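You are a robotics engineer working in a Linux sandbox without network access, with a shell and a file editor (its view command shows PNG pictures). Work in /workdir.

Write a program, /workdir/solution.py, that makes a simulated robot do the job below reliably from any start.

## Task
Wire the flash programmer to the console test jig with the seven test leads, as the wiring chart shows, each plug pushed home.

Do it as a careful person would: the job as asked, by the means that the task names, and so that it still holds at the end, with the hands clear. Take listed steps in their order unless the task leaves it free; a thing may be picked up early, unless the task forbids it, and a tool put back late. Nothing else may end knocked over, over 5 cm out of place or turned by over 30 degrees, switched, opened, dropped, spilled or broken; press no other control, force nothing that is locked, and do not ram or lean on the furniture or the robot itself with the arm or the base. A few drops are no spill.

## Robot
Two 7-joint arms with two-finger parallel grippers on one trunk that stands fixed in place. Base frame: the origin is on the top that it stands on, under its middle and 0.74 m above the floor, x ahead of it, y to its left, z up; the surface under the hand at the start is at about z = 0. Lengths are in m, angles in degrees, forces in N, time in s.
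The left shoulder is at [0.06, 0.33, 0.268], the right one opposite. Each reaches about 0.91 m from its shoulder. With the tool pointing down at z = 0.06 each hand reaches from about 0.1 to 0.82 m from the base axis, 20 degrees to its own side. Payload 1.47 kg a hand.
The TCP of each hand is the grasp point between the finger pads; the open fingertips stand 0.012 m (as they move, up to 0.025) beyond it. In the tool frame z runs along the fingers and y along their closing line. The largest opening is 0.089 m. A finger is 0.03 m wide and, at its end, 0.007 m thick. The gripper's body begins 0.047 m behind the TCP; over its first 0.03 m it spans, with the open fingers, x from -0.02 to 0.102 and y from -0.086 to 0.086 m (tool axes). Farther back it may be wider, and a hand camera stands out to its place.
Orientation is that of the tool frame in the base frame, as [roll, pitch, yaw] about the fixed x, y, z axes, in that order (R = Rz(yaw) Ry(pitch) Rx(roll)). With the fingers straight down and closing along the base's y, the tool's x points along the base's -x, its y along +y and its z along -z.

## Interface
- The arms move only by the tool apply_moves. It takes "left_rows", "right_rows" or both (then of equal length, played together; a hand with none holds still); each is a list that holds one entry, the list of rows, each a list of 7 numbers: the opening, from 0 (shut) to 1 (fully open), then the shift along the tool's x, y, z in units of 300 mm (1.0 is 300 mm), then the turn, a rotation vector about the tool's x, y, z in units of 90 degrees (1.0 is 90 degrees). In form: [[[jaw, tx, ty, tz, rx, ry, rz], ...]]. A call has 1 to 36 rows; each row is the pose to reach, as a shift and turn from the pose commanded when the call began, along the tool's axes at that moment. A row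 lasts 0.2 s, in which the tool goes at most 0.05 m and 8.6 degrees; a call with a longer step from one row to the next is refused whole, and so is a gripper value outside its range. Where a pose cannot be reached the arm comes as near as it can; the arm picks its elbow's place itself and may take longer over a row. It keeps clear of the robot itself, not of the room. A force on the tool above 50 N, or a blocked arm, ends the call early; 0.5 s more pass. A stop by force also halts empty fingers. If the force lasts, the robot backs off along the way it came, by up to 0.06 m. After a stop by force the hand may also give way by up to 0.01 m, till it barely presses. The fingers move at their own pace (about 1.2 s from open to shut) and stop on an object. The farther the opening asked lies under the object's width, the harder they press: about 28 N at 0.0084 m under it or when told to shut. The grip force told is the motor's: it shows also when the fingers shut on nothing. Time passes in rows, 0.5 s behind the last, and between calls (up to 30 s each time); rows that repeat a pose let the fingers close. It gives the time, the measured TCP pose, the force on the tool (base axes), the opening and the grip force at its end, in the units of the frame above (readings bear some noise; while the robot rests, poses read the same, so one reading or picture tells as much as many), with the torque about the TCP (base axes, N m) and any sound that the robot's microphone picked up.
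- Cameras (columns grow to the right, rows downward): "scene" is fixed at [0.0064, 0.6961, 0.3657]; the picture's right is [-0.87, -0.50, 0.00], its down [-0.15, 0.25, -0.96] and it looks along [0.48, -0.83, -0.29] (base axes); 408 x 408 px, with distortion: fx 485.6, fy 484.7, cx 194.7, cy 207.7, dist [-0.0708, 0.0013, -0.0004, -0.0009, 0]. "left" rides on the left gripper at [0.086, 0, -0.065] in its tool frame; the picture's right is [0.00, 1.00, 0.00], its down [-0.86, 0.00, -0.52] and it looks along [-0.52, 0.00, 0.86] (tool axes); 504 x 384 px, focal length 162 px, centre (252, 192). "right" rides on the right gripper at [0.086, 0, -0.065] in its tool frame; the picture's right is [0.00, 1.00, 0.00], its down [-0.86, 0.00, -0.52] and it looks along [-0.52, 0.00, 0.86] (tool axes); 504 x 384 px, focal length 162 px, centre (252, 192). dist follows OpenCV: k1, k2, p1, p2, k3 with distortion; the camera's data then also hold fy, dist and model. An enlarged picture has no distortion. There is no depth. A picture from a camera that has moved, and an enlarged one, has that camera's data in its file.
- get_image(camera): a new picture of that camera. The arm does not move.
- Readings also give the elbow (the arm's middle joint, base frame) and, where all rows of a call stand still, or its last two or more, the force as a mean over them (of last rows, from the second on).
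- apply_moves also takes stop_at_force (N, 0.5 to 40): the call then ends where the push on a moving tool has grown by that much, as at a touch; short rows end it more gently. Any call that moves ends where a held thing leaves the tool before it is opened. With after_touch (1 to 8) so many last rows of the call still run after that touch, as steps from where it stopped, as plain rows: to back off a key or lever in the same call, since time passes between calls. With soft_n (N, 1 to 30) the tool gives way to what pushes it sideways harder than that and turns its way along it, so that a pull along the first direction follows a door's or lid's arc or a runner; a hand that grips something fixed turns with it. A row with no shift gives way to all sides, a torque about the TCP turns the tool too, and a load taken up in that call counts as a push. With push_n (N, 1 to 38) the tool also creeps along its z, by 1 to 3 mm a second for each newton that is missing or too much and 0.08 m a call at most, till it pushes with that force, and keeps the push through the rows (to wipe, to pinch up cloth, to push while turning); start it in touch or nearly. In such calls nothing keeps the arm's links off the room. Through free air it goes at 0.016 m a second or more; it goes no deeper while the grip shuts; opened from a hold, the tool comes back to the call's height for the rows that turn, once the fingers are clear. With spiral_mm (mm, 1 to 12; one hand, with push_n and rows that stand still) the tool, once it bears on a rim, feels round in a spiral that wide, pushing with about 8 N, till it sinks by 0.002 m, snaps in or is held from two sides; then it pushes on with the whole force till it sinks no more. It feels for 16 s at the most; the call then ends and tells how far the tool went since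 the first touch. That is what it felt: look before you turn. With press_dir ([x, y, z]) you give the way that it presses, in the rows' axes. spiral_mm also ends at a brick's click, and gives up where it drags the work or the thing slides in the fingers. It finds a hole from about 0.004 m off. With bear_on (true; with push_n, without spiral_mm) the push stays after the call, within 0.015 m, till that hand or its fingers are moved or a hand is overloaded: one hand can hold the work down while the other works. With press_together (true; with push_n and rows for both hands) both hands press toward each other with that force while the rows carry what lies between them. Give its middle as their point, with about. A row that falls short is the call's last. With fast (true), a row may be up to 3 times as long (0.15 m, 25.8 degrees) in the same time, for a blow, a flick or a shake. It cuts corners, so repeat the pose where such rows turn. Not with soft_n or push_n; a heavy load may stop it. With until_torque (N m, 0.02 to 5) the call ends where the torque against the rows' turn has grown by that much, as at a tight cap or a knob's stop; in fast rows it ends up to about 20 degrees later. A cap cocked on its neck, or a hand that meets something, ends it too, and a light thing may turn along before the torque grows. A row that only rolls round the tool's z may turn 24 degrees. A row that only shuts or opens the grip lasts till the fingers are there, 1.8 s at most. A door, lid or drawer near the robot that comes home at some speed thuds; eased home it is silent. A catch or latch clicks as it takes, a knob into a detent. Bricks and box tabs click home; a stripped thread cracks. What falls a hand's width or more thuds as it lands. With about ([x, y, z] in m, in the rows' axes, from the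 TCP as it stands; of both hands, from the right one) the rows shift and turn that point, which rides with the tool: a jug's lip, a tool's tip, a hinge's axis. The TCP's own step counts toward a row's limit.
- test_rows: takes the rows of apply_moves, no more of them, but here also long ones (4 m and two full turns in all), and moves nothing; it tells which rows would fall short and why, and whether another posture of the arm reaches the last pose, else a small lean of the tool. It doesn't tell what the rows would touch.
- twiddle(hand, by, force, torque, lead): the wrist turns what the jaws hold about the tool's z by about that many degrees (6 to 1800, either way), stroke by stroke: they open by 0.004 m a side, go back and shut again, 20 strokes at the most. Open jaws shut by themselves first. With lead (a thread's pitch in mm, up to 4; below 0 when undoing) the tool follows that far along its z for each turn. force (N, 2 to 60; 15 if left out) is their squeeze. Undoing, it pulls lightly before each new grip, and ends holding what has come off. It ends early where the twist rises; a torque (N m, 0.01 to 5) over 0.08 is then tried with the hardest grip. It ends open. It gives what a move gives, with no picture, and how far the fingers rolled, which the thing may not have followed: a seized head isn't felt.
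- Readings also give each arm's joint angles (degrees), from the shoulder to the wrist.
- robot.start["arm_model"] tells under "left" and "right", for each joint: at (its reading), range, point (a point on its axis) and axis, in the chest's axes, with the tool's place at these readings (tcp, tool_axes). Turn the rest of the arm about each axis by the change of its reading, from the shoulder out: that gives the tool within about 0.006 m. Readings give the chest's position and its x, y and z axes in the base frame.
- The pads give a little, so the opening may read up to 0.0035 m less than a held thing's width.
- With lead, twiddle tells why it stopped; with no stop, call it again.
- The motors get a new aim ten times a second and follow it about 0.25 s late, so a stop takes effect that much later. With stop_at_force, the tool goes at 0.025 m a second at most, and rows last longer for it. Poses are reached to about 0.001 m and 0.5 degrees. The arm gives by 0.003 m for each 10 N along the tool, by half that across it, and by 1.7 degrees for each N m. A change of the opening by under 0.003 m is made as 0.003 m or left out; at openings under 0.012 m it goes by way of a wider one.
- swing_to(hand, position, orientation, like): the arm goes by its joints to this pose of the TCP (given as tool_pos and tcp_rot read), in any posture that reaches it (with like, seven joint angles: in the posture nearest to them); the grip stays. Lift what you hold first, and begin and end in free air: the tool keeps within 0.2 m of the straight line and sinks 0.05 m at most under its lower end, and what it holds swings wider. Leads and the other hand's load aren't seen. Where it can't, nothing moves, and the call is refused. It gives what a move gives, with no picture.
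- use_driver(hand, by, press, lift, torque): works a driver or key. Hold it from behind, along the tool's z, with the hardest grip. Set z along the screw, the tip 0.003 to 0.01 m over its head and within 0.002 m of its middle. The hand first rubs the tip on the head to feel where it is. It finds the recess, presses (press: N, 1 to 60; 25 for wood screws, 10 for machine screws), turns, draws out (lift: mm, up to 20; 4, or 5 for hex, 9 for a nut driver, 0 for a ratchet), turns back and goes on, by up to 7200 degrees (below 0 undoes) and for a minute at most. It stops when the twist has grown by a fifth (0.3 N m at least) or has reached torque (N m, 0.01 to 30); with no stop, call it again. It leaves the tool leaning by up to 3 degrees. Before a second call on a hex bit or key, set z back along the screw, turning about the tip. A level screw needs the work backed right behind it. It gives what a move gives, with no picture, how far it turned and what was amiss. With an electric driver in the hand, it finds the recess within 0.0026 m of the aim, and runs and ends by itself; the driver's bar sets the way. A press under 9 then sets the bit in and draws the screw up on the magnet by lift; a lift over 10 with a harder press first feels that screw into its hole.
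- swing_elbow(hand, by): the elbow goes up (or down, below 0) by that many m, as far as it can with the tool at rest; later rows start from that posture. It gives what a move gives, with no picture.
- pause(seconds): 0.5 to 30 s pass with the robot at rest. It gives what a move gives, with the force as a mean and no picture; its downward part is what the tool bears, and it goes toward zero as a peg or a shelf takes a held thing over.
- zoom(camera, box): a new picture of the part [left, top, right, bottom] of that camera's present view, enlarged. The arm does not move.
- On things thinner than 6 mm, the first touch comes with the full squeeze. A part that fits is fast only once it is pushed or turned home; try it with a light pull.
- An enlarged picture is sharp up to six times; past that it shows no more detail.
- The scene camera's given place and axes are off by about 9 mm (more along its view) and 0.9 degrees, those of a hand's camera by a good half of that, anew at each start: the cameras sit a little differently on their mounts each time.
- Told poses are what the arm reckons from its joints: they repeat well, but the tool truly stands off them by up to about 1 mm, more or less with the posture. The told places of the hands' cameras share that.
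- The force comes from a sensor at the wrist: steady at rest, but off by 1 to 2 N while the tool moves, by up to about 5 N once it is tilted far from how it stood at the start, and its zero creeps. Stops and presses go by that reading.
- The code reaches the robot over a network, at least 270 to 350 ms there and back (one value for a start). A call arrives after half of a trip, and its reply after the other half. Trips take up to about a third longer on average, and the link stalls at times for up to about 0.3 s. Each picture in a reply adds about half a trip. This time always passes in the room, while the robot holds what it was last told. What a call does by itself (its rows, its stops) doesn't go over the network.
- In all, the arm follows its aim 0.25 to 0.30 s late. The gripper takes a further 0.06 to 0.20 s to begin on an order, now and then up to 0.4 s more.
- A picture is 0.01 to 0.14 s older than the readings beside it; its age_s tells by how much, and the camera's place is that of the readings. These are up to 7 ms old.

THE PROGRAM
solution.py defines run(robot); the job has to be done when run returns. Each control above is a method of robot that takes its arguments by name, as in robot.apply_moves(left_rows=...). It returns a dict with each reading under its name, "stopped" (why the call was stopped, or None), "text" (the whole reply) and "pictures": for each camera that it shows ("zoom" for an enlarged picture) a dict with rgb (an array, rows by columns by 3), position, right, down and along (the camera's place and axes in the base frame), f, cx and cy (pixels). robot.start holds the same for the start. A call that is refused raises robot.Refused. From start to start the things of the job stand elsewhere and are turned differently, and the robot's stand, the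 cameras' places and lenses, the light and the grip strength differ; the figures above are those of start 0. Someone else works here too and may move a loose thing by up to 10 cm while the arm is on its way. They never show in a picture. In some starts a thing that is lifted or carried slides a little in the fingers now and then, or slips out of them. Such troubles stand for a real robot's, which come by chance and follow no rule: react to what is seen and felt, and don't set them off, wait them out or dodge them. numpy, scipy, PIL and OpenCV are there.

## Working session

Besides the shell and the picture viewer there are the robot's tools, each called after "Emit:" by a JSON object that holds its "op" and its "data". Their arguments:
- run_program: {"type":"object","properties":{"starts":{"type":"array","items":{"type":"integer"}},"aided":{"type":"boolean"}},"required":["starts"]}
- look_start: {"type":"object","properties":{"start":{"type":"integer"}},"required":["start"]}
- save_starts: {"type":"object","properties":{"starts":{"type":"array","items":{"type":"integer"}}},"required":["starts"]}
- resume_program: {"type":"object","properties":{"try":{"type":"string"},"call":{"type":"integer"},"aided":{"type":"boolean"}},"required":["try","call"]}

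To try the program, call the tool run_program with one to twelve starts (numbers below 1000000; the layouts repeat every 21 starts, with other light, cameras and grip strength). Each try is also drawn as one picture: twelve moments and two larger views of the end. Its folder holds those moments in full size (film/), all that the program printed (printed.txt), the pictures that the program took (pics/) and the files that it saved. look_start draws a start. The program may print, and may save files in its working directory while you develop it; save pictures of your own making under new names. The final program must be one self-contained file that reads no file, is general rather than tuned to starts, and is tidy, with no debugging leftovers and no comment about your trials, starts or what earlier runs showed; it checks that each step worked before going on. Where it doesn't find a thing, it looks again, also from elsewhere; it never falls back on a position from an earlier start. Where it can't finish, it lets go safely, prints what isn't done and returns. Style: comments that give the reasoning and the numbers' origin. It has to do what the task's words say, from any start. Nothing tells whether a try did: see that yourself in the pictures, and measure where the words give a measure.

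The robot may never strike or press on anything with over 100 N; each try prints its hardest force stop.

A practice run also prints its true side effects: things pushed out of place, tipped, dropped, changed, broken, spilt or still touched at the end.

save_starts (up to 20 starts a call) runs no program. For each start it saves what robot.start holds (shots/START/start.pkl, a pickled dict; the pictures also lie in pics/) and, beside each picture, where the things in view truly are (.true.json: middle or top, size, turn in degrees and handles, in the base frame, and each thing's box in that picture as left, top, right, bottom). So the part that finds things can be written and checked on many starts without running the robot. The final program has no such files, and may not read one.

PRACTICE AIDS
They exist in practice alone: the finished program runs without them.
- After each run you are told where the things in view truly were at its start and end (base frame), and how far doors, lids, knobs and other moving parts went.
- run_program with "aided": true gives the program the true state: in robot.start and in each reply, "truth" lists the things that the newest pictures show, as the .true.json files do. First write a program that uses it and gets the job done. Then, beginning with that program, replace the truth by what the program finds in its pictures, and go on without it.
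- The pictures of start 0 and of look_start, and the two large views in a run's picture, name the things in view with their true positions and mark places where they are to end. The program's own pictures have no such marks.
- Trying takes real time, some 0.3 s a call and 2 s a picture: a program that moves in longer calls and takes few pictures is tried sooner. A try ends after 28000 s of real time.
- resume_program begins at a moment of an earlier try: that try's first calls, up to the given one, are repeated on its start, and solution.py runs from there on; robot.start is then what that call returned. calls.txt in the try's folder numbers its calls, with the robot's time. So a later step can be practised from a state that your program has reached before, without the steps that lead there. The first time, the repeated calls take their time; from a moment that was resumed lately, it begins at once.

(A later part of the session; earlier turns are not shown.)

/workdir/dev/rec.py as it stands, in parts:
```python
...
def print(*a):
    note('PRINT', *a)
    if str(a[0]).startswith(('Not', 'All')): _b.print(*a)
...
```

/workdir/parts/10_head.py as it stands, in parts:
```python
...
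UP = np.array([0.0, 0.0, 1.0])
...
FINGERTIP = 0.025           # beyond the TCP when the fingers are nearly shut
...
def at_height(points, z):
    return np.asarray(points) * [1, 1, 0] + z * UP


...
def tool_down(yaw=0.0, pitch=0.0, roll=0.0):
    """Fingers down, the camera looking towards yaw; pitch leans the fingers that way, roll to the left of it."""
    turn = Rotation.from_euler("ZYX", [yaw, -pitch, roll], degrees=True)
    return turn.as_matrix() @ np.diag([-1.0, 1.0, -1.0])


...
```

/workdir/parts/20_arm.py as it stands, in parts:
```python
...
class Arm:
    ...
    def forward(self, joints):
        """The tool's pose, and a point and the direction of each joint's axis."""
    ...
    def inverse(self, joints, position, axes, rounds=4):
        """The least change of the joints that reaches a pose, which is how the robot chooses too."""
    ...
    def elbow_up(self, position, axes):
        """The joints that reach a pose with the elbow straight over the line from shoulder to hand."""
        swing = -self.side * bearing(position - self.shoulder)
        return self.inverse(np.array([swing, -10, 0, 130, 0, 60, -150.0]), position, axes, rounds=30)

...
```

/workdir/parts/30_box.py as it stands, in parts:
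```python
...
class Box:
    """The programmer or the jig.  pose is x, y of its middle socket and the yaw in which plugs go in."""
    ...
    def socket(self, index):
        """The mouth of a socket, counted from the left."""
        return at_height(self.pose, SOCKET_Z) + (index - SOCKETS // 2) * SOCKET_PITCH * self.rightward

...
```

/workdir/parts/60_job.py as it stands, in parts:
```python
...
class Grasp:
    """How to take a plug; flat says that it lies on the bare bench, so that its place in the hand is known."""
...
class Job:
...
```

Emit:
{"op": "run_program", "data": {"starts": [0,1,3,8,9,12]}}

```text
start 0: the program ran to its end; ended at 1137 s after 461 calls; force stops 0; side effects: test jig was pushed out of place; white lead a is still touched; white lead is still touched; picture: runs/015_start0/film.png
truly, at the start (base frame, m): black test lead middle [0.336, -0.068, 0.002]; black test plug middle [0.335, 0.162, 0.006], turned 96.0 degrees; black test plug middle [0.335, -0.298, 0.006], turned 73.0 degrees; red test lead middle [0.223, 0.019, 0.003]; red test plug middle [0.285, 0.241, 0.006], turned 34.0 degrees; orange test lead middle [0.4, -0.096, 0.002]; orange test plug middle [0.407, 0.134, 0.006], turned 85.0 degrees; orange test plug middle [0.392, -0.326, 0.006], turned 99.0 degrees; yellow test lead middle [0.286, -0.173, 0.002]; yellow test plug middle [0.317, 0.055, 0.006], turned 61.0 degrees; yellow test plug middle [0.256, -0.401, 0.006], turned 83.0 degrees; green test lead middle [0.201, -0.125, 0.002]; green test plug middle [0.21, 0.101, 0.006], turned 106.0 degrees; blue test lead middle [0.366, -0.102, 0.002]; blue test plug middle [0.368, 0.128, 0.006], turned 102.0 degrees; blue test plug middle [0.363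, -0.332, 0.006], turned 83.0 degrees
truly, at the end (base frame, m): black test lead middle [0.31, 0.097, 0.01]; black test plug middle [0.417, 0.132, 0.03], turned 169.0 degrees; black test plug middle [0.383, -0.022, 0.03], turned -68.0 degrees; red test lead middle [0.293, -0.017, 0.028]; red test plug middle [0.281, 0.022, 0.008], turned 100.0 degrees; red test plug middle [0.201, -0.156, 0.006], turned 81.0 degrees; orange test lead middle [0.349, 0.108, 0.019]; orange test plug middle [0.431, 0.074, 0.03], turned 138.0 degrees; orange test plug middle [0.324, -0.016, 0.03], turned 179.0 degrees; yellow test lead middle [0.327, -0.013, 0.051]; yellow test plug middle [0.269, 0.055, 0.016], turned 32.0 degrees; yellow test plug middle [0.413, -0.024, 0.03], turned 168.0 degrees; green test lead middle [0.185, -0.129, 0.002]; green test plug middle [0.19, 0.073, 0.006], turned 101.0 degrees; green test plug middle [0.202, -0.346, 0.006], turned 110.0 degrees; blue test lead middle [0.376, 0.053, 0.022]
Not done: red in the jig, green in the programmer, green in the jig, white in the programmer

start 1: the program ran to its end; ended at 899 s after 371 calls; force stops 1, the hardest at 50 N; side effects: none; picture: runs/015_start1/film.png
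truly, at the start (base frame, m): black test lead middle [0.335, 0.032, 0.002]; black test plug middle [0.335, 0.262, 0.006], turned 96.0 degrees; black test plug middle [0.335, -0.198, 0.006], turned 73.0 degrees; red test lead middle [0.31, -0.122, 0.002]; red test plug middle [0.321, 0.108, 0.006], turned 81.0 degrees; red test plug middle [0.3, -0.352, 0.006], turned 95.0 degrees; orange test lead middle [0.389, 0.075, 0.002]; orange test plug middle [0.395, 0.305, 0.006], turned 89.0 degrees; orange test plug middle [0.384, -0.154, 0.006], turned 98.0 degrees; yellow test lead middle [0.263, -0.033, 0.002]; yellow test plug middle [0.274, 0.188, 0.006], turned 67.0 degrees; yellow test plug middle [0.265, -0.254, 0.006], turned 90.0 degrees; green test lead middle [0.172, 0.048, 0.002]; green test plug middle [0.161, 0.277, 0.006], turned 111.0 degrees; green test plug middle [0.184, -0.182, 0.006], turned 97.0 degrees; blue test lead middle [0.403, 0.004, 0.002]
truly, at the end (base frame, m): black test lead middle [0.362, 0.077, 0.012]; black test plug middle [0.445, 0.245, 0.03], turned -154.0 degrees; black test plug middle [0.445, -0.085, 0.03], turned -21.0 degrees; red test lead middle [0.334, 0.05, 0.007]; red test plug middle [0.445, 0.215, 0.03], turned -135.0 degrees; red test plug middle [0.304, -0.175, 0.006], turned -22.0 degrees; orange test lead middle [0.368, 0.023, 0.012]; orange test plug middle [0.445, 0.185, 0.03], turned 123.0 degrees; orange test plug middle [0.445, -0.145, 0.03], turned 67.0 degrees; yellow test lead middle [0.255, -0.031, 0.002]; yellow test plug middle [0.275, 0.197, 0.006], turned 78.0 degrees; yellow test plug middle [0.265, -0.255, 0.006], turned 79.0 degrees; green test lead middle [0.173, 0.047, 0.002]; green test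 plug middle [0.161, 0.277, 0.006], turned 150.0 degrees; green test plug middle [0.184, -0.183, 0.006], turned 68.0 degrees; blue test lead middle [0.28, -0.051, 0.011]
Not done: red in the jig, yellow in the programmer, yellow in the jig, green in the programmer, green in the jig, blue in the programmer, white in the programmer, white in the jig

start 3: the program ran to its end; ended at 103 s after 51 calls; force stops 0; side effects: orange lead is still touched; picture: runs/015_start3/film.png
truly, at the start (base frame, m): black test lead middle [0.255, 0.069, 0.002]; black test plug middle [0.226, 0.297, 0.006], turned 123.0 degrees; black test plug middle [0.297, -0.157, 0.006], turned 46.0 degrees; red test lead middle [0.17, -0.088, 0.002]; red test plug middle [0.182, 0.142, 0.006], turned 80.0 degrees; red test plug middle [0.16, -0.317, 0.006], turned 70.0 degrees; orange test lead middle [0.354, -0.034, 0.002]; orange test plug middle [0.364, 0.196, 0.006], turned 84.0 degrees; orange test plug middle [0.344, -0.264, 0.006], turned 98.0 degrees; yellow test lead middle [0.274, -0.151, 0.002]; yellow test plug middle [0.214, 0.07, 0.006], turned 99.0 degrees; yellow test plug middle [0.338, -0.371, 0.006], turned -81.0 degrees; green test lead middle [0.102, 0.026, 0.002]; green test plug middle [0.179, -0.191, 0.006], turned 111.0 degrees; blue test lead middle [0.319, -0.06, 0.003]; blue test plug middle [0.324, 0.17, 0.006], turned -155.0 degrees
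truly, at the end (base frame, m): black test lead middle [0.255, 0.069, 0.002]; black test plug middle [0.226, 0.297, 0.006], turned -97.0 degrees; black test plug middle [0.297, -0.157, 0.006], turned -121.0 degrees; red test lead middle [0.17, -0.088, 0.002]; red test plug middle [0.182, 0.142, 0.006], turned 80.0 degrees; red test plug middle [0.16, -0.317, 0.006], turned 70.0 degrees; orange test lead middle [0.311, -0.126, 0.013]; orange test plug middle [0.331, 0.045, 0.03], turned -66.0 degrees; orange test plug middle [0.349, -0.296, 0.006], turned 94.0 degrees; yellow test lead middle [0.274, -0.151, 0.002]; yellow test plug middle [0.214, 0.07, 0.006], turned 96.0 degrees; yellow test plug middle [0.338, -0.371, 0.006], turned 115.0 degrees; green test lead middle [0.102, 0.026, 0.002]; green test plug middle [0.035, 0.246, 0.006], turned 149.0 degrees; green test plug middle [0.179, -0.191, 0.006], turned 111.0 degrees; blue test lead middle [0.32, -0.072, 0.003]
Not done: red in the programmer, red in the jig, orange in the jig, yellow in the programmer, yellow in the jig, green in the programmer, green in the jig, blue in the programmer, blue in the jig, black in the programmer, black in the jig, white in the programmer, white in the jig

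start 8: the program ran to its end; ended at 754 s after 331 calls; force stops 0; side effects: black lead is still touched; red lead is still touched; blue lead is still touched; white lead is still touched; picture: runs/015_start8/film.png
truly, at the start (base frame, m): black test lead middle [0.25, 0.163, 0.002]; black test plug middle [0.218, 0.39, 0.006], turned -92.0 degrees; black test plug middle [0.28, -0.065, 0.006], turned -55.0 degrees; red test lead middle [0.186, 0.011, 0.002]; red test plug middle [0.196, 0.24, 0.006], turned 83.0 degrees; red test plug middle [0.178, -0.219, 0.006], turned 94.0 degrees; orange test lead middle [0.368, 0.109, 0.003]; orange test plug middle [0.38, 0.338, 0.006], turned 83.0 degrees; orange test plug middle [0.356, -0.119, 0.006], turned 85.0 degrees; yellow test lead middle [0.224, 0.066, 0.002]; yellow test plug middle [0.225, 0.295, 0.006], turned 71.0 degrees; yellow test plug middle [0.225, -0.164, 0.006], turned 92.0 degrees; green test lead middle [0.154, 0.02, 0.002]; green test plug middle [0.166, 0.25, 0.006], turned 105.0 degrees; green test plug middle [0.142, -0.209, 0.006], turned 91.0 degrees; blue test lead middle [0.348, 0.013, 0.002]
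truly, at the end (base frame, m): black test lead middle [0.158, -0.003, 0.011]; black test plug middle [0.211, 0.182, 0.006], turned 54.0 degrees; black test plug middle [0.265, -0.121, 0.006], turned -130.0 degrees; red test lead middle [0.143, 0.013, 0.005]; red test plug middle [0.19, 0.219, 0.006], turned 57.0 degrees; red test plug middle [0.186, -0.174, 0.006], turned 159.0 degrees; orange test lead middle [0.234, 0.007, 0.015]; orange test plug middle [0.273, 0.164, 0.03], turned -87.0 degrees; orange test plug middle [0.378, -0.12, 0.03], turned 80.0 degrees; yellow test lead middle [0.191, 0.062, 0.002]; yellow test plug middle [0.221, 0.287, 0.006], turned -38.0 degrees; yellow test plug middle [0.226, -0.16, 0.006], turned -29.0 degrees; green test lead middle [0.149, 0.021, 0.002]; green test plug middle [0.166, 0.25, 0.006], turned 153.0 degrees; green test plug middle [0.142, -0.209, 0.006], turned -69.0 degrees; blue test lead middle [0.186, -0.058, 0.014]
Not done: red in the programmer, red in the jig, yellow in the programmer, yellow in the jig, green in the programmer, green in the jig, blue in the programmer, black in the programmer, black in the jig, white in the jig

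start 9: the program ran to its end; ended at 528 s after 214 calls; force stops 0; side effects: blue lead b is still touched; black lead is still touched; picture: runs/015_start9/film.png
truly, at the start (base frame, m): black test lead middle [0.335, 0.032, 0.002]; black test plug middle [0.335, 0.262, 0.006], turned 98.0 degrees; black test plug middle [0.335, -0.198, 0.006], turned 72.0 degrees; red test lead middle [0.213, 0.123, 0.003]; red test plug middle [0.233, 0.352, 0.006], turned 93.0 degrees; red test plug middle [0.193, -0.106, 0.006], turned 85.0 degrees; orange test lead middle [0.426, -0.035, 0.003]; orange test plug middle [0.421, 0.194, 0.006], turned 94.0 degrees; orange test plug middle [0.414, -0.263, 0.006], turned 118.0 degrees; yellow test lead middle [0.264, -0.008, 0.002]; yellow test plug middle [0.267, 0.222, 0.006], turned 68.0 degrees; yellow test plug middle [0.262, -0.238, 0.006], turned 91.0 degrees; green test lead middle [0.192, -0.014, 0.002]; green test plug middle [0.169, 0.215, 0.006], turned 124.0 degrees; green test plug middle [0.213, -0.243, 0.006], turned 176.0 degrees; blue test lead middle [0.424, 0.04, 0.004]
truly, at the end (base frame, m): black test lead middle [0.271, 0.097, 0.007]; black test plug middle [0.399, 0.235, 0.03], turned -137.0 degrees; black test plug middle [0.282, -0.114, 0.008], turned -65.0 degrees; red test lead middle [0.212, 0.123, 0.003]; red test plug middle [0.233, 0.352, 0.006], turned 109.0 degrees; red test plug middle [0.193, -0.106, 0.006], turned 53.0 degrees; orange test lead middle [0.241, -0.011, 0.02]; orange test plug middle [0.278, 0.08, 0.006], turned 21.0 degrees; orange test plug middle [0.374, -0.049, 0.03], turned 35.0 degrees; yellow test lead middle [0.228, -0.01, 0.002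]; yellow test plug middle [0.263, 0.213, 0.006], turned -103.0 degrees; yellow test plug middle [0.261, -0.234, 0.006], turned -74.0 degrees; green test lead middle [0.192, -0.014, 0.002]; green test plug middle [0.169, 0.215, 0.006], turned 174.0 degrees; green test plug middle [0.213, -0.243, 0.006], turned 127.0 degrees; blue test lead middle [0.177, -0.006, 0.005]
Not done: red in the programmer, red in the jig, orange in the programmer, yellow in the programmer, yellow in the jig, green in the programmer, green in the jig, blue in the programmer, blue in the jig, black in the jig, white in the jig

start 12: the program ran to its end; ended at 1087 s after 451 calls; force stops 0; side effects: flash box was pushed out of place; picture: runs/015_start12/film.png
truly, at the start (base frame, m): black test lead middle [0.334, -0.068, 0.003]; black test plug middle [0.335, 0.163, 0.006], turned -91.0 degrees; black test plug middle [0.335, -0.298, 0.006], turned 92.0 degrees; red test lead middle [0.344, -0.174, 0.004]; red test plug middle [0.436, 0.022, 0.006], turned 49.0 degrees; red test plug middle [0.298, -0.395, 0.006], turned 113.0 degrees; orange test lead middle [0.393, -0.084, 0.002]; orange test plug middle [0.383, 0.145, 0.006], turned 97.0 degrees; orange test plug middle [0.395, -0.314, 0.006], turned 103.0 degrees; yellow test lead middle [0.252, -0.058, 0.002]; yellow test plug middle [0.243, 0.172, 0.006], turned 71.0 degrees; yellow test plug middle [0.262, -0.288, 0.006], turned 94.0 degrees; green test lead middle [0.165, -0.035, 0.002]; green test plug middle [0.207, -0.261, 0.006], turned 105.0 degrees; blue test lead middle [0.373, 0.008, 0.002]; blue test plug middle [0.405, 0.227, 0.006], turned 72.0 degrees
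truly, at the end (base frame, m): black test lead middle [0.212, -0.086, 0.012]; black test plug middle [0.143, 0.049, 0.006], turned 152.0 degrees; black test plug middle [0.402, -0.143, 0.03], turned 39.0 degrees; red test lead middle [0.255, -0.084, 0.016]; red test plug middle [0.26, -0.018, 0.03], turned 155.0 degrees; red test plug middle [0.434, -0.093, 0.03], turned 58.0 degrees; orange test lead middle [0.187, -0.115, 0.006]; orange test plug middle [0.261, -0.025, 0.006], turned 114.0 degrees; orange test plug middle [0.306, -0.171, 0.006], turned -153.0 degrees; yellow test lead middle [0.198, -0.055, 0.002]; yellow test plug middle [0.242, 0.142, 0.006], turned 100.0 degrees; yellow test plug middle [0.257, -0.272, 0.006], turned 93.0 degrees; green test lead middle [0.148, -0.039, 0.002]; green test plug middle [0.124, 0.189, 0.006], turned -114.0 degrees; green test plug middle [0.205, -0.261, 0.006], turned -59.0 degrees; blue test lead middle [0.172, -0.035, 0.03]
Not done: orange in the jig, yellow in the programmer, yellow in the jig, green in the programmer, green in the jig, blue in the jig, white in the programmer
```

```bash
cd /workdir; cat > lg.sh <<'EOF'
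#!/bin/sh
# compact log
grep -v "^  #\|cand\|plan\|^follow\|^chart\|^hover\|^CAL\|^fit\|^eased\|^refine\|^hold\|no grasp\|^push.*\] $\|Not done" runs/$1/log.txt | sed 's/np.float64//g; s/np.float32//g; s/array//g; s/\([0-9]\.[0-9]\{3\}\)[0-9]*/\1/g; s/  */ /g; s/np\.//g; s/,* 0.005\]/]/g; s/Grasp(middle=([^)]*), //; s/[(),]//g; s/PRINT Trying again/!!/; s/^push.*snap/SNAP/; s/^entry \([0-9]\) \([^ ]*\) \([^ ]*\).*/e\1:\3/; s/SURVEY/\nS/; s/STEP//; s/depth=0.021//; s/flat=True_*//; s/roll=0//' | cut -c1-${2:-110} | tr '\n' ' ' | sed 's/ S \([0-9]\)/\nS\1/g; s/  */ /g'; echo
EOF
./lg.sh 015_start3; ./lg.sh 015_start0; grep -A3 "^eased" runs/015_start3/log.txt | head -5 | cut -c1-200;  tail -12 runs/015_start3/log.txt | cut -c1-250
```

```text
S0 home 0 connect left [0.364 0.193 ] yaw=90.0 'orange' e2:0.006 SNAP !!: the right elbow would swing out too far 
S1 home 1 draw right [0.297 0.041 ] 85.503 [ 0.25 -0.1 ] 'orange' cable 0.845 [0.298 0.040] 262.503 !!: the right elbow would swing out too far PRINT Stopped: the right elbow would swing out too far 

S0 home 0 connect left [0.408 0.132 ] yaw=90.0 'orange' e2:0.007 SNAP 
S1 home 1 connect right [ 0.394 -0.311 ] yaw=276.0 roll=10 depth=0.023 'orange' e4:0.006 SNAP !!: the left elbow would swing out too far MOVED? programmer 0.429 [-0.001 -0.001 1.5 ] 
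S2 home 2 connect left [0.368 0.113 ] yaw=90.0 'blue' !!: the blue plug is no longer there 
S3 home 2 connect left [0.368 0.125 ] yaw=90.0 'blue' e5:0.005 SNAP 
S4 home 3 connect right [ 0.364 -0.342 ] yaw=258.0 'blue' e3:0.006 SNAP !!: the left elbow would swing out too far 
S5 home 4 connect right [ 0.335 -0.296 ] yaw=276.0 'black' e2:0.006 SNAP !!: the left elbow would swing out too far 
S6 home 5 connect left [0.319 0.022] yaw=72.0 depth=0.023 flat=False_ 'black' !!: the left hand met something on its way down 
S7 home 5 connect left [0.336 0.16 ] yaw=84.0 'black' e0:0.007 SNAP 
S8 home 6 connect left [0.316 0.051] yaw=78.0 'yellow' e3:0.007 SNAP 
S9 home 7 connect left [0.284 0.238] yaw=78.0 'red' e1:0.007 SNAP 
S10 home 8 draw right [ 0.282 -0.264] -99.000 [ 0.34 -0.21 ] 'yellow' cable 0.877 [ 0.281 -0.264] -99.000 
S11 home 8 connect right [ 0.307 -0.250] yaw=228.0 'yellow' e1:0.003 e1:0.005 !!: the left elbow would swing out too far put down yaw=-30.0 depth=0.023 0.725 MOVED? programmer 0.403 [-0.003 -0.001 3. ] 
S12 home 8 draw left [0.318 0.054 ] 18.000 [ 0.2 -0.05 ] 'yellow' !!: the left elbow would swing out too far 
S13 home 8 draw right [0.299 0.041] 14.999 [ 0.18 -0.06 ] 'yellow' cable 0.886 [0.298 0.043] 198.000 
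S14 home 8 draw left [0.318 0.085] 19.5 [ 0.2 -0.05 ] 'red' cable 0.866 [0.318 0.085] 202.500 MOVED? programmer 0.886 [-0.012 -0.010 10.5 ] 
S15 home 8 connect right [0.312 0.024 ] yaw=30.0 depth=0.023 flat=False_ 'red' put down yaw=-30.0 depth=0.023 0.755 
S16 home 8 connect right [ 0.286 -0.175] yaw=12.0 'yellow' e1:0.002 e1:0.005 !!: the left elbow would swing out too far put down yaw=-60.0 depth=0.023 0.711 MOVED? programmer 0.461 [-0.000 -0.001 0. ] 
S17 home 8 connect right [ 0.347 -0.105] yaw=12.0 'yellow' e1:0.007 !!: the left elbow would swing out too far put down yaw=-30.0 depth=0.023 0.675 
S18 home 8 connect right [ 0.290 -0.200] yaw=342.0 'yellow' e1:0.005 !!: the left elbow would swing out too far put down yaw=-60.0 depth=0.023 0.737 
S19 home 8 connect right [ 0.351 -0.106] yaw=6.0 'yellow' e1:0.007 SNAP !!: the left elbow would swing out too far MOVED? programmer 0.456 [-0.000 -0.001 0. ] 
S20 home 9 draw right [ 0.180 -0.117 ] -67.503 [0.36 0.05 ] 'white' cable 0.739 [ 0.181 -0.116] -67.503 MOVED? programmer 0.463 [-0.000 -0.001 0. ] 
S21 home 9 connect right [ 0.255 -0.136] yaw=234.0 depth=0.023 flat=False_ 'white' put down yaw=-135.0 depth=0.023 0.832 MOVED? programmer 0.465 [-0.000 -0.001 0. ] 
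S22 home 9 connect left [0.293 0.038 ] yaw=180.0 depth=0.023 flat=False_ 'white' !!: the left hand fell short of its aim 
S23 home 9 draw right [0.169 0.032] 23.999 [ 0.28 -0.17 ] 'red' cable 0.870 [0.169 0.032] 204.000 
S24 home 9 connect right [ 0.257 -0.184 ] yaw=234.0 depth=0.023 'white' e5:0.001 e5:0.001 e5:0.005 !!: the left elbow would swing out too far put down yaw=-30.0 depth=0.023 0.836 MOVED? programmer 0.433 [ 0.001 -0.000 -1.5 ] 
S25 home 9 connect right [ 0.348 -0.302] yaw=324.0 'white' e5:0.007 SNAP !!: the left elbow would swing out too far MOVED? programmer 0.415 [-0.000 -0.001 0. ] 
S26 home 10 draw right [ 0.335 -0.241] -54.000 [0.35 0.05 ] 'white' cable 0.884 [ 0.335 -0.240] -57.000 !!: the right hand met something on its way down MOVED? programmer 0.417 [-0.000 -0.001 0. ] 
S27 home 10 draw right [ 0.335 -0.241] -55.498 [0.36 0.05 ] 'white' cable 0.885 [ 0.334 -0.241] -58.499 MOVED? programmer 0.302 [ 0.013 -0.035 -15. ] MOVED? jig 0.470 [ 0.057 0.102 -19.5 ] 
S28 home 10 draw left [0.189 0.053] 85.501 [0.16 0.02 ] 'green' cable 0.848 [0.188 0.053] 82.501 MOVED? programmer 0.894 [0.005 0.002 3. ] MOVED? jig 0.420 [0.113 0.095 4.5 ] 
S29 home 10 draw left [0.310 0.097] -161.999 [0.33 0.05 ] 'red' cable 0.910 [0.306 0.107] -168.000 MOVED? jig 0.426 [0.113 0.095 4.5 ] 
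S30 home 10 connect left [0.218 0.089 ] yaw=174.0 depth=0.023 'white' !!: the left hand met something on its way down put down yaw=45.0 depth=0.023 0.308 PRINT While laying the white plug down: the left elbow would swing out too far PRINT Stopped: the left elbow would swing out too far 
eased 0.0139 [-0.6  -0.49 -0.89] 
  #41 apply l t=76.9 real=220 cpu 0.0 [0.3836, 0.1348, 0.0515] [-179.8, 0.1, -179.6] F [-0.01, -0.07, -0.21] w 0.0192 el 0.2992 j7 -147.9000 
  #42 apply r t=79.0 real=226 cpu 0.0 [0.4347, -0.01, 0.1123] [146.1, -10.1, -147.7] F [-0.3, 0.0, -0.2] w 0.0000 el -0.4461 j7 -158.0000 
PRINT Trying again: the right elbow would swing out too far
   plan 30 0.0163 0.0416 [ 0.28   -0.09    0.0055] [0.3246 0.0818 0.0055]
   plan 33 0.0101 -1.5420 [ 0.31   -0.08    0.0055] [0.3408 0.1043 0.0055]
STEP draw right (array([0.2979, 0.041 , 0.0055]), np.float64(85.50309202152533), array([ 0.25  , -0.1   ,  0.0055]), 'orange')
  #47 apply r t=92.2 real=257 cpu 2.9 [0.2963, 0.033, 0.0956] [179.9, -0.2, 85.4] F [-0.3, 0.3, -0.2] w 0.0140 el -0.3090 j7 -10.5000 
  #48 pic 17 right [168, 100, 336, 228] cpu 0.0
cable 0.8457 [0.2989 0.0409 0.0055] 262.5031
  #49 apply r t=97.3 real=268 cpu 0.0 [0.2996, 0.0392, 0.0253] [-179.9, 0.2, 82.5] F [-0.2, -1.4, 3.4] w 0.0140 el -0.3121 j7 11.3000 
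  #50 apply r t=99.4 real=276 cpu 0.0 [0.2997, 0.039, 0.0248] [180.0, 0.0, 82.4] F [0.11, 0.42, 1.94] w 0.0023 el -0.3121 j7 11.6000 
  #51 apply r t=103.1 real=302 cpu 0.0 [0.2533, -0.0964, 0.0372] [-179.9, -0.9, 70.8] F [5.1, 9.6, 0.5] w 0.0023 el -0.4120 j7 15.6000 
PRINT Trying again: the right elbow would swing out too far
PRINT Stopped: the right elbow would swing out too far
PRINT Not done: red in the programmer, red in the jig, orange in the jig, yellow in the programmer, yellow in the jig, green in the programmer, green in the jig, blue in the programmer, blue in the jig, black in the programmer, black in the jig, whit
```

View /workdir/runs/015_start0/film.png

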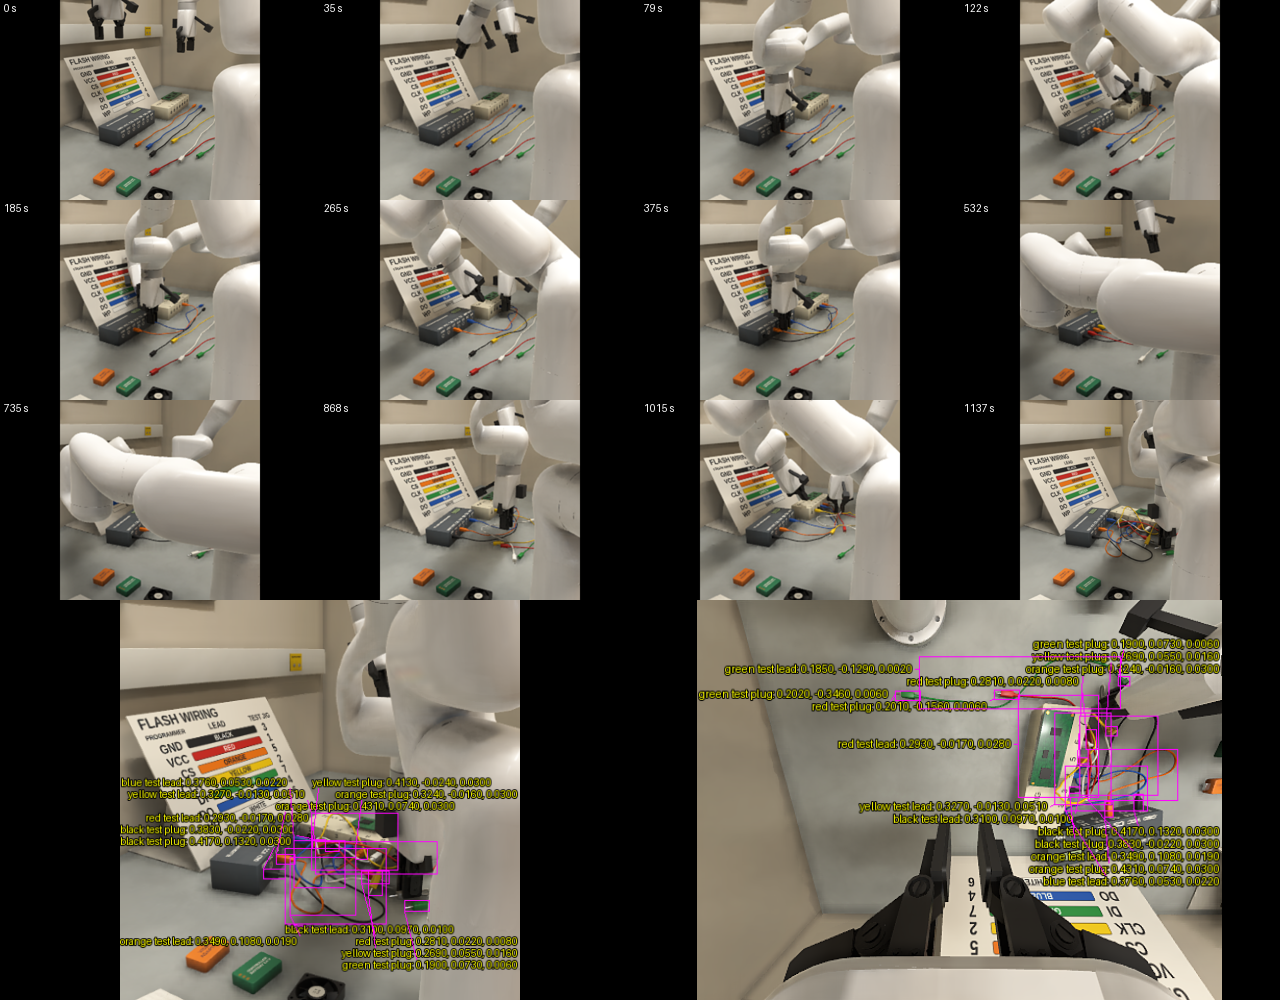

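```bash
cd /workdir && ./lg.sh 015_start1 | sed 's/MOVED? [a-z]* 0.[0-4][0-9]* \[[^]]*\]//g' | head -24; ./lg.sh 015_start8 | sed 's/MOVED? [a-z]* 0.[0-4][0-9]* \[[^]]*\]//g'| head -8; ./lg.sh 015_start9 | sed 's/MOVED? [a-z]* 0.[0-4][0-9]* \[[^]]*\]//g'| head -10; grep -h "^follow" runs/015_start0/log.txt | head -22 | awk '{printf "%s ",$3}'; grep -h "^eased" runs/015*/log.txt | awk '{printf "%s ",$2}'
```

```text
S0 home 0 connect left [0.417 0.232 ] yaw=84.0 roll=-10 depth=0.023 'blue' e5:0.006 !!: stopped in row 1 right hand: the arm was blocked forearm on something outside; the commanded pose is now t put down yaw=90.0 depth=0.023 0.714 
S1 home 0 connect left [0.395 0.305 ] yaw=90.0 'orange' e2:0.006 SNAP !!: the right elbow would swing out too far 
S2 home 1 draw right [ 0.389 -0.070] -100.498 [ 0.37 -0.01 ] 'orange' cable 0.864 [ 0.389 -0.070] -100.499 
S3 home 1 connect right [ 0.399 -0.275 ] yaw=240.0 'blue' e3:0.006 SNAP !!: the left elbow would swing out too far 
S4 home 2 connect right [ 0.382 -0.092 ] yaw=264.0 depth=0.023 'orange' e4:0.006 SNAP !!: the left elbow would swing out too far  
S5 home 3 connect right [ 0.337 -0.195 ] yaw=270.0 'black' e2:0.007 SNAP !!: the left elbow would swing out too far 
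S6 home 4 draw left [0.269 0.016] 67.498 [0.18 0.03 ] 'blue' cable 0.883 [0.27 0.016] 67.499 
S7 home 4 connect left [0.336 0.274 ] yaw=90.0 'black' e0:0.006 !!: stopped in row 1 right hand: the arm was blocked forearm on something outside; the commanded pose is now t put down yaw=30.0 depth=0.023 0.874 
S8 home 4 connect left [0.382 0.252 ] yaw=30.0 'black' e0:0.007 !!: stopped in row 1 right hand: the arm was blocked forearm on something outside; the commanded pose is now t put down yaw=30.0 depth=0.023 0.845 
S9 home 4 connect left [0.379 0.221 ] yaw=30.0 'black' e0:0.006 !!: stopped in row 1 right hand: the arm was blocked forearm on something outside; the commanded pose is now t put down yaw=30.0 depth=0.023 0.862 
S10 home 4 connect left [0.381 0.259] yaw=36.0 'black' e0:0.006 !!: stopped in row 1 right hand: the arm was blocked forearm on something outside; the commanded pose is now t put down yaw=30.0 depth=0.023 0.860 
S11 home 4 connect left [0.382 0.23 ] yaw=30.0 'black' e0:0.006 SNAP !!: the right elbow would swing out too far 
S12 home 5 connect left [0.319 0.103 ] yaw=72.0 'red' e1:0.006 SNAP !!: the right elbow would swing out too far 
S13 home 6 draw left [0.336 0.131 ] 75.266 [ 0.38 -0.02 ] 'red' cable 0.838 [0.336 0.130] 75.266 !!: the left hand met something on its way down 
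S14 home 6 draw left [0.333 0.118] 82.000 [0.36 0. ] 'red' cable 0.855 [0.334 0.118] 82.000 !!: the left hand met something on its way down 
S15 home 6 draw left [0.337 0.133] 72.999 [ 0.38 -0.02 ] 'red' cable 0.838 [0.337 0.132] 73.000 !!: the left hand met something on its way down 
S16 home 6 draw left [0.331 0.096] 82.000 [0.38 0.01 ] 'red' cable 0.840 [0.331 0.096] 82.000 !!: the left hand met something on its way down 
S17 home 6 draw left [0.343 0.147] 57.999 [ 0.38 -0.04 ] 'red' cable 0.823 [0.343 0.147] 61.000 !!: the left hand met something on its way down 
S18 home 6 draw left [0.332 0.113] 82.000 [0.36 0. ] 'red' cable 0.834 [0.333 0.113] 82.000 !!: the left hand met something on its way down 
S19 home 6 draw left [0.331 0.093] 83.000 [0.38 0.01 ] 'red' cable 0.818 [0.331 0.093] 83.000 !!: the left hand met something on its way down 
S20 home 6 draw left [0.336 0.131 ] 75.266 [ 0.38 -0.02 ] 'red' cable 0.839 [0.337 0.130] 75.266 !!: the left hand met something on its way down 
S21 home 6 draw left [0.333 0.114] 82.000 [0.36 0. ] 'red' cable 0.842 [0.334 0.114] 82.000 !!: the left hand met something on its way down 
S22 home 6 draw left [0.344 0.148] 56.496 [ 0.38 -0.04 ] 'red' cable 0.827 [0.344 0.148] 59.496 !!: the left hand met something on its way down 

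S0 home 0 connect left [0.379 0.339 ] yaw=78.0 roll=-10 depth=0.023 'orange' e2:0.008 SNAP !!: the right elbow would swing out too far 
S1 home 1 connect left [0.376 0.198 ] yaw=78.0 roll=-10 depth=0.023 'white' e6:0.004 SNAP !!: the right elbow would swing out too far 
S2 home 2 draw left [0.304 0.089] 38.999 [ 0.29 -0.05 ] 'white' cable 0.790 [0.303 0.090] 48.000 !!: the left hand fell short of its aim MOVED? programmer 0.920 [-0.073 -0.060 15. ] MOVED? jig 0.675 [ 0.001 -0.026 7.5 ] 
S3 home 2 draw right [ 0.342 -0.003] -73.501 [0.13 0.05 ] 'blue' cable 0.846 [ 0.340 -0.004] -70.501 
S4 home 2 draw right [0.270 0.040] -34.498 [0.22 0.01 ] 'white' cable 0.527 [0.277 0.05] -31.499 MOVED? programmer 0.919 [-0.044 -0.009 -9. ] MOVED? jig 0.830 [-0.004 -0.011 6. ] 
S5 home 2 connect right [ 0.307 -0.061 ] yaw=324.0 'blue' e3:0.005 SNAP 
S6 home 3 draw left [0.123 0.087] -4.779 [ 0.12 -0.05 ] 'white' cable 0.757 [0.123 0.089] 178.220 

S0 home 0 draw left [0.408 0.071] 82.498 [ 0.12 -0.02 ] 'blue' cable 0.875 [0.409 0.071] 82.499 
S1 home 0 connect right [ 0.417 -0.262 ] yaw=258.0 'orange' e4:0.007 SNAP !!: the left elbow would swing out too far  
S2 home 1 draw right [ 0.354 -0.144] -5.999 [0.35 0.04 ] 'orange' cable 0.885 [ 0.353 -0.149] 177.000   
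S3 home 1 connect left [ 0.372 -0.060] yaw=306.0 depth=0.023 flat=False_ 'orange' !!: the orange plug is no longer there  
S4 home 1 connect left [0.384 0.321] yaw=66.0 'white' e6:0.005 !!: stopped in row 1 right hand: the arm was blocked forearm on something outside; the commanded pose is now t put down yaw=30.0 depth=0.023 0.881  
S5 home 1 connect left [0.390 0.06 ] yaw=330.0 'white' e6:0.006 !!: the right elbow would swing out too far put down yaw=75.0 depth=0.023 0.682  
S6 home 1 connect left [0.412 0.117 ] yaw=24.0 'white' e6:0.005 !!: the right elbow would swing out too far put down yaw=30.0 depth=0.023 0.839  
S7 home 1 connect left [0.378 0.071 ] yaw=0.0 depth=0.023 'white' e6:0.006 !!: the right elbow would swing out too far put down yaw=30.0 depth=0.023 0.823 MOVED? programmer 0.699 [-0.004 0.003 -3. ]  
S8 home 1 connect left [0.376 0.054] yaw=348.0 'white' e6:0.006 SNAP !!: the right elbow would swing out too far  
0.8997 0.6522 0.8888 0.6567 0.4222 0.6487 0.8873 0.6572 0.8830 0.6622 0.6031 0.6567 0.6618 0.6533 0.8966 0.6535 0.9195 0.6422 0.8769 0.6377 0.9126 0.6545 0.0140 0.0135 0.0141 0.0135 0.0140 0.0136 0.0139 0.0139 0.0104 0.0110 0.0093 0.0148 0.0130 0.0138 0.0129 0.0125 0.0123 0.0135 0.0131 0.0132 0.0147 0.0141 0.0142 0.0142 0.0164 0.0144 0.0144 0.0140 0.0139 0.0149 0.0148 0.0148 0.0144 0.0103 0.0071 0.0084 0.0101 0.0097 0.0135 0.0120 0.0105 0.0128 0.0152 0.0138 
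```

```bash
cd /workdir && f() { sed 's/real=[0-9]* cpu [0-9.]*//; s/hardest press of base, trunk or arm so far/HP/; s/; the commanded pose is now t//' | cut -c1-260; }; grep -B3 -A3 -m1 "blocked" runs/015_start1/log.txt | f; grep -B1 -A2 -m1 "blocked" runs/015_start9/log.txt | f; echo; grep -h "blocked" runs/015*/log.txt | grep "#" | f | cut -c1-200; echo; grep -h -B2 "^hold" runs/015_start{0,1,8}/log.txt | grep "#" | awk 'NR%2==1' | f | cut -c1-130 | head -24
```

```text
  #35 apply l t=62.3  [0.4156, 0.0953, 0.0541] [179.9, -0.1, -179.8] F [-0.1, -0.5, 0.1] w 0.0112 el 0.2882 j7 -142.2000 
  #36 apply l t=65.3  [0.4285, 0.0952, 0.0538] [179.9, -0.5, -179.9] F [-4.69, 0.0, -0.25] w 0.0112 el 0.2871 j7 -142.9000 
entry 5 0.0010 0.0062 -0.0003 0.0002 [-4.69  0.   -0.25]
  #37 apply r t=67.4  [0.3766, -0.242, 0.2895] [-179.6, -16.0, 179.4] F [0.7, -0.2, -0.2] w 0.0000 el -0.4339 j7 -149.7000 ['the right forearm leant on something, up to 56 N', 'HP: 47 N', 'stopped in row 1 (right hand): the arm was blocked (forearm on somethin
  #38 apply r t=69.3  [0.3759, -0.2489, 0.3217] [-179.5, -15.8, 179.6] F [0.4, -0.3, -0.2] w 0.0000 el -0.4350 j7 -150.2000 ['the right forearm leant on something, up to 22 N', 'HP: 47 N', 'stopped in row 5 (right hand): the arm was blocked (forearm on somethi
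  #39 apply r t=70.6  [0.3747, -0.2402, 0.2903] [-180.0, -16.0, 179.7] F [0.6, -0.3, -0.3] w 0.0000 el -0.4340 j7 -150.0000 ['the right forearm leant on something, up to 16 N', 'HP: 47 N']
PRINT Trying again: stopped in row 1 (right hand): the arm was blocked (forearm on something outside)he measured one
entry 6 0.0010 0.0058 0.0001 0.0005 [-4.85  0.62  0.33]
  #79 apply r t=193.4  [0.3766, -0.2419, 0.2896] [-179.7, -15.9, 179.2] F [0.1, 0.4, 0.1] w 0.0187 el -0.4340 j7 -149.7000 ['the right forearm leant on something, up to 60 N', 'HP: 47 N', 'stopped in row 1 (right hand): the arm was blocked (forearm on somethin
  #80 apply r t=196.0  [0.3748, -0.2542, 0.3269] [-179.0, -15.8, 179.8] F [-0.2, 0.5, 0.0] w 0.0000 el -0.4240 j7 -152.7000 ['the right forearm leant on something, up to 59 N', 'HP: 58 N', 'stopped in row 6 (right hand): the arm was blocked (forearm on somethi
  #81 apply r t=197.3  [0.3753, -0.2399, 0.2899] [179.9, -15.9, -179.8] F [-0.2, 0.1, 0.5] w 0.0000 el -0.4218 j7 -152.7000 ['HP: 58 N']

  #37 apply r t=67.4  [0.3766, -0.242, 0.2895] [-179.6, -16.0, 179.4] F [0.7, -0.2, -0.2] w 0.0000 el -0.4339 j7 -149.7000 ['the right forearm leant on something, up to 56 N', 'HP: 47 N', 'stopped in 
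  #38 apply r t=69.3  [0.3759, -0.2489, 0.3217] [-179.5, -15.8, 179.6] F [0.4, -0.3, -0.2] w 0.0000 el -0.4350 j7 -150.2000 ['the right forearm leant on something, up to 22 N', 'HP: 47 N', 'stopped in
  #145 apply r t=348.0  [0.3767, -0.2422, 0.2892] [-179.3, -15.8, 179.3] F [1.0, -0.2, 0.1] w 0.0188 el -0.4251 j7 -151.2000 ['the right forearm leant on something, up to 70 N', 'HP: 55 N', 'stopped i
  #146 apply r t=350.0  [0.377, -0.2705, 0.3312] [-179.3, -15.6, 179.3] F [0.6, -0.1, 0.2] w 0.0000 el -0.4330 j7 -153.1000 ['the right forearm leant on something, up to 17 N', 'HP: 55 N', 'stopped in
  #163 apply r t=386.9  [0.3764, -0.2419, 0.2899] [-179.6, -15.9, 179.4] F [1.1, 0.1, 0.0] w 0.0000 el -0.4241 j7 -151.6000 ['the right forearm leant on something, up to 59 N', 'HP: 55 N', 'stopped in
  #164 apply r t=389.9  [0.3761, -0.2802, 0.3364] [-178.9, -15.8, -179.9] F [0.9, 0.0, 0.0] w 0.0000 el -0.4230 j7 -156.9000 ['the right forearm leant on something, up to 60 N', 'HP: 59 N', 'stopped i
  #181 apply r t=427.5  [0.377, -0.2417, 0.291] [-179.8, -15.8, 179.5] F [0.3, 0.4, 0.0] w 0.0000 el -0.4238 j7 -151.7000 ['the right forearm leant on something, up to 60 N', 'HP: 59 N', 'stopped in r
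  #182 apply r t=429.6  [0.3767, -0.2804, 0.3371] [-178.8, -15.7, -179.7] F [0.7, 0.1, 0.2] w 0.0000 el -0.4330 j7 -155.1000 ['the right forearm leant on something, up to 80 N', 'HP: 78 N', 'stopped i
  #199 apply r t=466.7  [0.3751, -0.2401, 0.2901] [180.0, -16.0, 179.7] F [0.7, 0.1, -0.1] w 0.0000 el -0.4341 j7 -150.0000 ['the right forearm leant on something, up to 53 N', 'HP: 78 N', 'stopped in
  #200 apply r t=468.6  [0.3751, -0.2482, 0.3224] [-179.9, -15.9, 179.8] F [0.7, -0.2, 0.0] w 0.0000 el -0.4349 j7 -150.4000 ['the right forearm leant on something, up to 27 N', 'HP: 78 N', 'stopped i
  #79 apply r t=193.4  [0.3766, -0.2419, 0.2896] [-179.7, -15.9, 179.2] F [0.1, 0.4, 0.1] w 0.0187 el -0.4340 j7 -149.7000 ['the right forearm leant on something, up to 60 N', 'HP: 47 N', 'stopped in 
  #80 apply r t=196.0  [0.3748, -0.2542, 0.3269] [-179.0, -15.8, 179.8] F [-0.2, 0.5, 0.0] w 0.0000 el -0.4240 j7 -152.7000 ['the right forearm leant on something, up to 59 N', 'HP: 58 N', 'stopped in

  #37 apply r t=67.4  [0.4892, -0.0051, 0.0863] [146.0, -10.4, -148.0] F [-0.1, 0.2, 0.4] w 0.0000 el -0.4220 j7 -160.4000 
  #56 apply l t=114.1  [0.4526, -0.1579, 0.086] [-146.1, -10.4, 149.9] F [0.2, 1.7, -2.0] w 0.0000 el 0.2589 j7 -167.2000 
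  #80 apply r t=176.0  [0.5196, -0.0541, 0.0876] [145.8, -9.8, -148.1] F [0.2, 0.6, 0.3] w 0.0000 el -0.4470 j7 -163.5000 
  #100 apply l t=225.3  [0.4526, -0.1327, 0.0856] [-146.0, -10.4, 149.9] F [0.1, 1.9, -2.2] w 0.0000 el 0.2810 j7 -168.0000 
  #119 apply l t=270.1  [0.4538, -0.1085, 0.0873] [-145.8, -10.1, 150.0] F [-0.1, 2.2, -2.1] w 0.0000 el 0.3260 j7 -160.9000 
  #144 apply r t=330.4  [0.4897, -0.0038, 0.0867] [146.0, -10.3, -147.8] F [0.1, 0.3, 0.3] w 0.0000 el -0.4229 j7 -159.7000 
  #163 apply r t=374.6  [0.4901, -0.0305, 0.0867] [145.9, -10.1, -147.9] F [-0.4, 0.3, 0.3] w 0.0000 el -0.4431 j7 -161.1000 
  #182 apply r t=417.6  [0.4908, -0.0035, 0.0882] [145.9, -9.8, -147.8] F [-0.3, 0.4, 0.2] w 0.0000 el -0.4230 j7 -160.2000 
  #213 apply l t=496.6  [0.481, -0.1058, 0.0864] [-145.9, -10.1, 150.2] F [-0.2, 2.1, -2.5] w 0.0000 el 0.3571 j7 -142.2000 
  #269 apply l t=648.9  [0.4832, -0.1068, 0.0875] [-146.0, -9.9, 150.1] F [-0.2, 2.0, -2.4] w 0.0000 el 0.3550 j7 -142.6000 
  #307 apply l t=734.7  [0.4835, -0.1069, 0.0874] [-146.2, -10.0, 150.3] F [0.3, 1.8, -2.2] w 0.0000 el 0.3550 j7 -142.6000 
  #329 apply l t=783.9  [0.4811, -0.1073, 0.088] [-145.8, -9.9, 150.7] F [0.0, 1.8, -2.5] w 0.0000 el 0.3579 j7 -142.2000 
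  #386 apply l t=939.4  [0.4531, -0.1587, 0.0871] [-146.2, -10.0, 151.3] F [0.1, 2.0, -2.5] w 0.0000 el 0.2559 j7 -168.0000 
  #408 apply l t=988.2  [0.4517, -0.1595, 0.0883] [-145.8, -10.2, 150.2] F [0.1, 2.0, -2.6] w 0.0000 el 0.2741 j7 -162.2000 
  #55 apply r t=115.5  [0.4901, 0.0957, 0.0868] [145.9, -10.0, -147.4] F [1.1, -0.2, -0.5] w 0.0000 el -0.3431 j7 -155.7000 ['the 
  #82 apply l t=187.4  [0.4918, -0.0302, 0.0871] [-145.8, -10.1, 147.7] F [-0.1, -0.4, -0.3] w 0.0000 el 0.3961 j7 -158.8000 ['HP:
  #100 apply l t=232.4  [0.4924, -0.056, 0.0868] [-146.2, -10.0, 147.6] F [0.1, -0.6, -0.2] w 0.0000 el 0.3750 j7 -157.3000 ['HP: 
  #118 apply l t=278.4  [0.4921, -0.0045, 0.0866] [-145.9, -10.2, 147.8] F [-0.1, -0.5, -0.2] w 0.0000 el 0.4159 j7 -159.2000 ['HP
  #217 apply r t=508.7  [0.4909, 0.0961, 0.0867] [145.9, -10.1, -147.6] F [1.0, 0.1, -0.2] w 0.0000 el -0.3420 j7 -155.7000 ['HP: 
  #235 apply r t=551.3  [0.4919, 0.0955, 0.087] [145.9, -10.1, -147.6] F [1.0, -0.1, -0.3] w 0.0000 el -0.3421 j7 -155.5000 ['HP: 
  #37 apply r t=70.1  [0.4387, 0.1453, 0.0863] [146.1, -10.3, -147.7] F [-0.8, 0.0, -0.6] w 0.0000 el -0.2789 j7 -165.9000 
  #55 apply r t=110.1  [0.4726, 0.095, 0.087] [145.8, -10.2, -148.1] F [-0.6, 0.3, -0.2] w 0.0000 el -0.3271 j7 -164.0000 
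  #100 apply l t=224.7  [0.409, 0.001, 0.0869] [-146.1, -10.0, 154.5] F [0.9, -0.3, 0.1] w 0.0000 el 0.4361 j7 -157.2000 
  #167 apply l t=385.2  [0.4115, -0.0244, 0.0869] [-146.3, -10.1, 154.7] F [1.0, 0.2, 0.3] w 0.0000 el 0.4172 j7 -155.2000 
```

```bash
cd /workdir && cat > dev/e11.py <<'EOF'
from dev.h import *
j=Job(Fake); arm=j.arms['right']
pp,pa=np.array([0.375,-0.24,0.29]),tool_down(0,-16)
q0=arm.elbow_up(pp,pa)
def path(q,p0,a0,p1,a1,n=9):
    turn=Rotation.from_matrix(a1@a0.T).as_rotvec(); out=[]
    for t in np.linspace(0,1,n): q=arm.inverse(q,p0+t*(p1-p0),Rotation.from_rotvec(t*turn).as_matrix()@a0); out.append(q)
    return np.array(out)
arm.limits=arm.limits*1.2
for name,px,py,idx,off in (('1 e5 BAD',0.455,0.155,5,(.06,.04)),('14:1 e5 ok',0.455,0.155,5,(.09,.06)),('1 e0 BAD',0.455,0.155,0,(.06,.04)),('1 e2 ok',0.455,0.155,2,(.06,.04)),('0 e0 ok',0.455,0.055,0,(.06,.04)),('8 e2 ok',0.405,0.205,2,(.06,.04)),('8 e6 BAD',0.405,0.205,6,(.06,.04))):
    box=Box('x',[px,py,0]); inb=box.rightward; beside=(box.socket(idx)-box.socket(3))@inb+0.075
    axes=tool_down(32,-10,34)
    spot=at_height(box.pose,0.067)+np.clip(beside,.05,.1)*inb+(0.025 if beside<0.12 else 0.055)*box.inward-FINGERTIP*axes[:,2]
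    Q=path(q0,pp,pa,spot+off[0]*inb+off[1]*UP,axes); print(name,np.round(Q[:,6]),np.round(Q[-1]))
# contact postures
def posture(p,rot,ely,j7):
    ax=Rotation.from_euler('xyz',rot,degrees=True).as_matrix()
    def res(q):
        t,a,P_,_=arm.forward(q); return np.r_[(t-p)*100,Rotation.from_matrix(a@ax.T).as_rotvec()*20,(P_[3,1]-ely)*100,(q[6]-j7)*0.02]
    f=least_squares(res,[60,-25,-45,110,-10,80,j7]); _,_,P_,D=arm.forward(f.x); print(np.round(f.x),f.cost,P_[3],D[3],P_[4],D[4])
posture([0.3747,-0.2402,0.2903],[-180,-16,179.7],-0.434,-150)
posture([0.5328,-0.0878,0.2284],[145.3,-3.2,-152.7],-0.4749,-162.7)
posture([0.4927,-0.0866,0.2295],[146.7,-2.4,-141.9],-0.484,-165.8)
posture(pp,[-180,-16,180],-0.342,-166)
EOF
python -m dev.e11; grep -m1 -B1 "leant" runs/015_start8/log.txt | cut -c1-220;  grep -h -B12 "^hold" runs/015_start1/log.txt | grep "swing r\|^hold" | head; grep -h "leant" runs/015_start{0,3,12}/log.txt | cut -c1-200 | head -3
```

```text
1 e5 BAD [-166. -170. -174. -178. -183. -188. -192. -196. -200.] [  20.   34.    3.   90.   31.   74. -200.]
14:1 e5 ok [-166. -170. -174. -179. -184. -189. -194. -198. -202.] [  18.   30.    1.   92.   31.   77. -202.]
1 e0 BAD [-166. -169. -172. -176. -180. -184. -188. -192. -196.] [  23.   32.    6.   93.   32.   70. -196.]
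1 e2 ok [-166. -169. -172. -176. -180. -184. -188. -192. -196.] [  23.   32.    6.   93.   32.   70. -196.]
0 e0 ok [-166. -170. -175. -180. -185. -190. -196. -201. -206.] [  19.   25.   -0.  103.   32.   73. -206.]
8 e2 ok [-166. -168. -170. -173. -177. -180. -184. -188. -192.] [  28.   29.    9.   99.   34.   64. -192.]
8 e6 BAD [-166. -169. -172. -176. -180. -184. -188. -192. -196.] [  24.   29.    6.   98.   33.   68. -196.]
[  71.  -26.  -48.  121.  -11.   92. -150.] 7.163279677487558e-07 [ 0.0645 -0.434   0.5469] [-0.4187  0.8486  0.3233] [ 0.3792 -0.2782  0.5456] [ 0.8418  0.4963 -0.2123]
[ 134.  -60.  -92.   97.  -26.   76. -163.] 3.856180583454548e-06 [ 0.2751 -0.4749  0.4141] [-0.3281  0.3829  0.8636] [ 0.5506 -0.2574  0.4223] [ 0.6492  0.7554 -0.0882]
[ 133.  -64.  -86.  100.  -31.   82. -166.] 6.2837271796539815e-06 [ 0.2779 -0.484   0.3998] [-0.3506  0.2706  0.8965] [ 0.5345 -0.2459  0.4283] [ 0.5834  0.812  -0.0169]
[  17.  -16.   -3.  121.    3.   90. -166.] 3.376287897249156e-05 [ 0.0314 -0.342   0.5641] [-0.2393  0.9708  0.0161] [ 0.3719 -0.2578  0.5476] [ 0.9348  0.2349 -0.2662]
hold [-0.0043 -0.0026 -0.0086] [ 2.34  1.57 19.02] [-0.2848 -0.2809 -1.    ]
hold [-0.0033  0.0026 -0.0092] [ 0.68 -0.68 19.81] [-0.3073  0.256  -1.    ]
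hold [-0.0024  0.0021 -0.0094] [ 1.39 -0.63 19.57] [-0.2987  0.2661 -1.    ]
hold [-0.0022  0.0032 -0.0094] [ 1.08 -0.17 20.23] [-0.3161  0.2451 -1.    ]
hold [-0.0036 -0.0021 -0.0088] [ 3.15  1.61 18.93] [-0.285  -0.2807 -1.    ]
hold [-0.0018 -0.0031 -0.0088] [ 3.1   2.09 18.68] [-0.2848 -0.2809 -1.    ]
```

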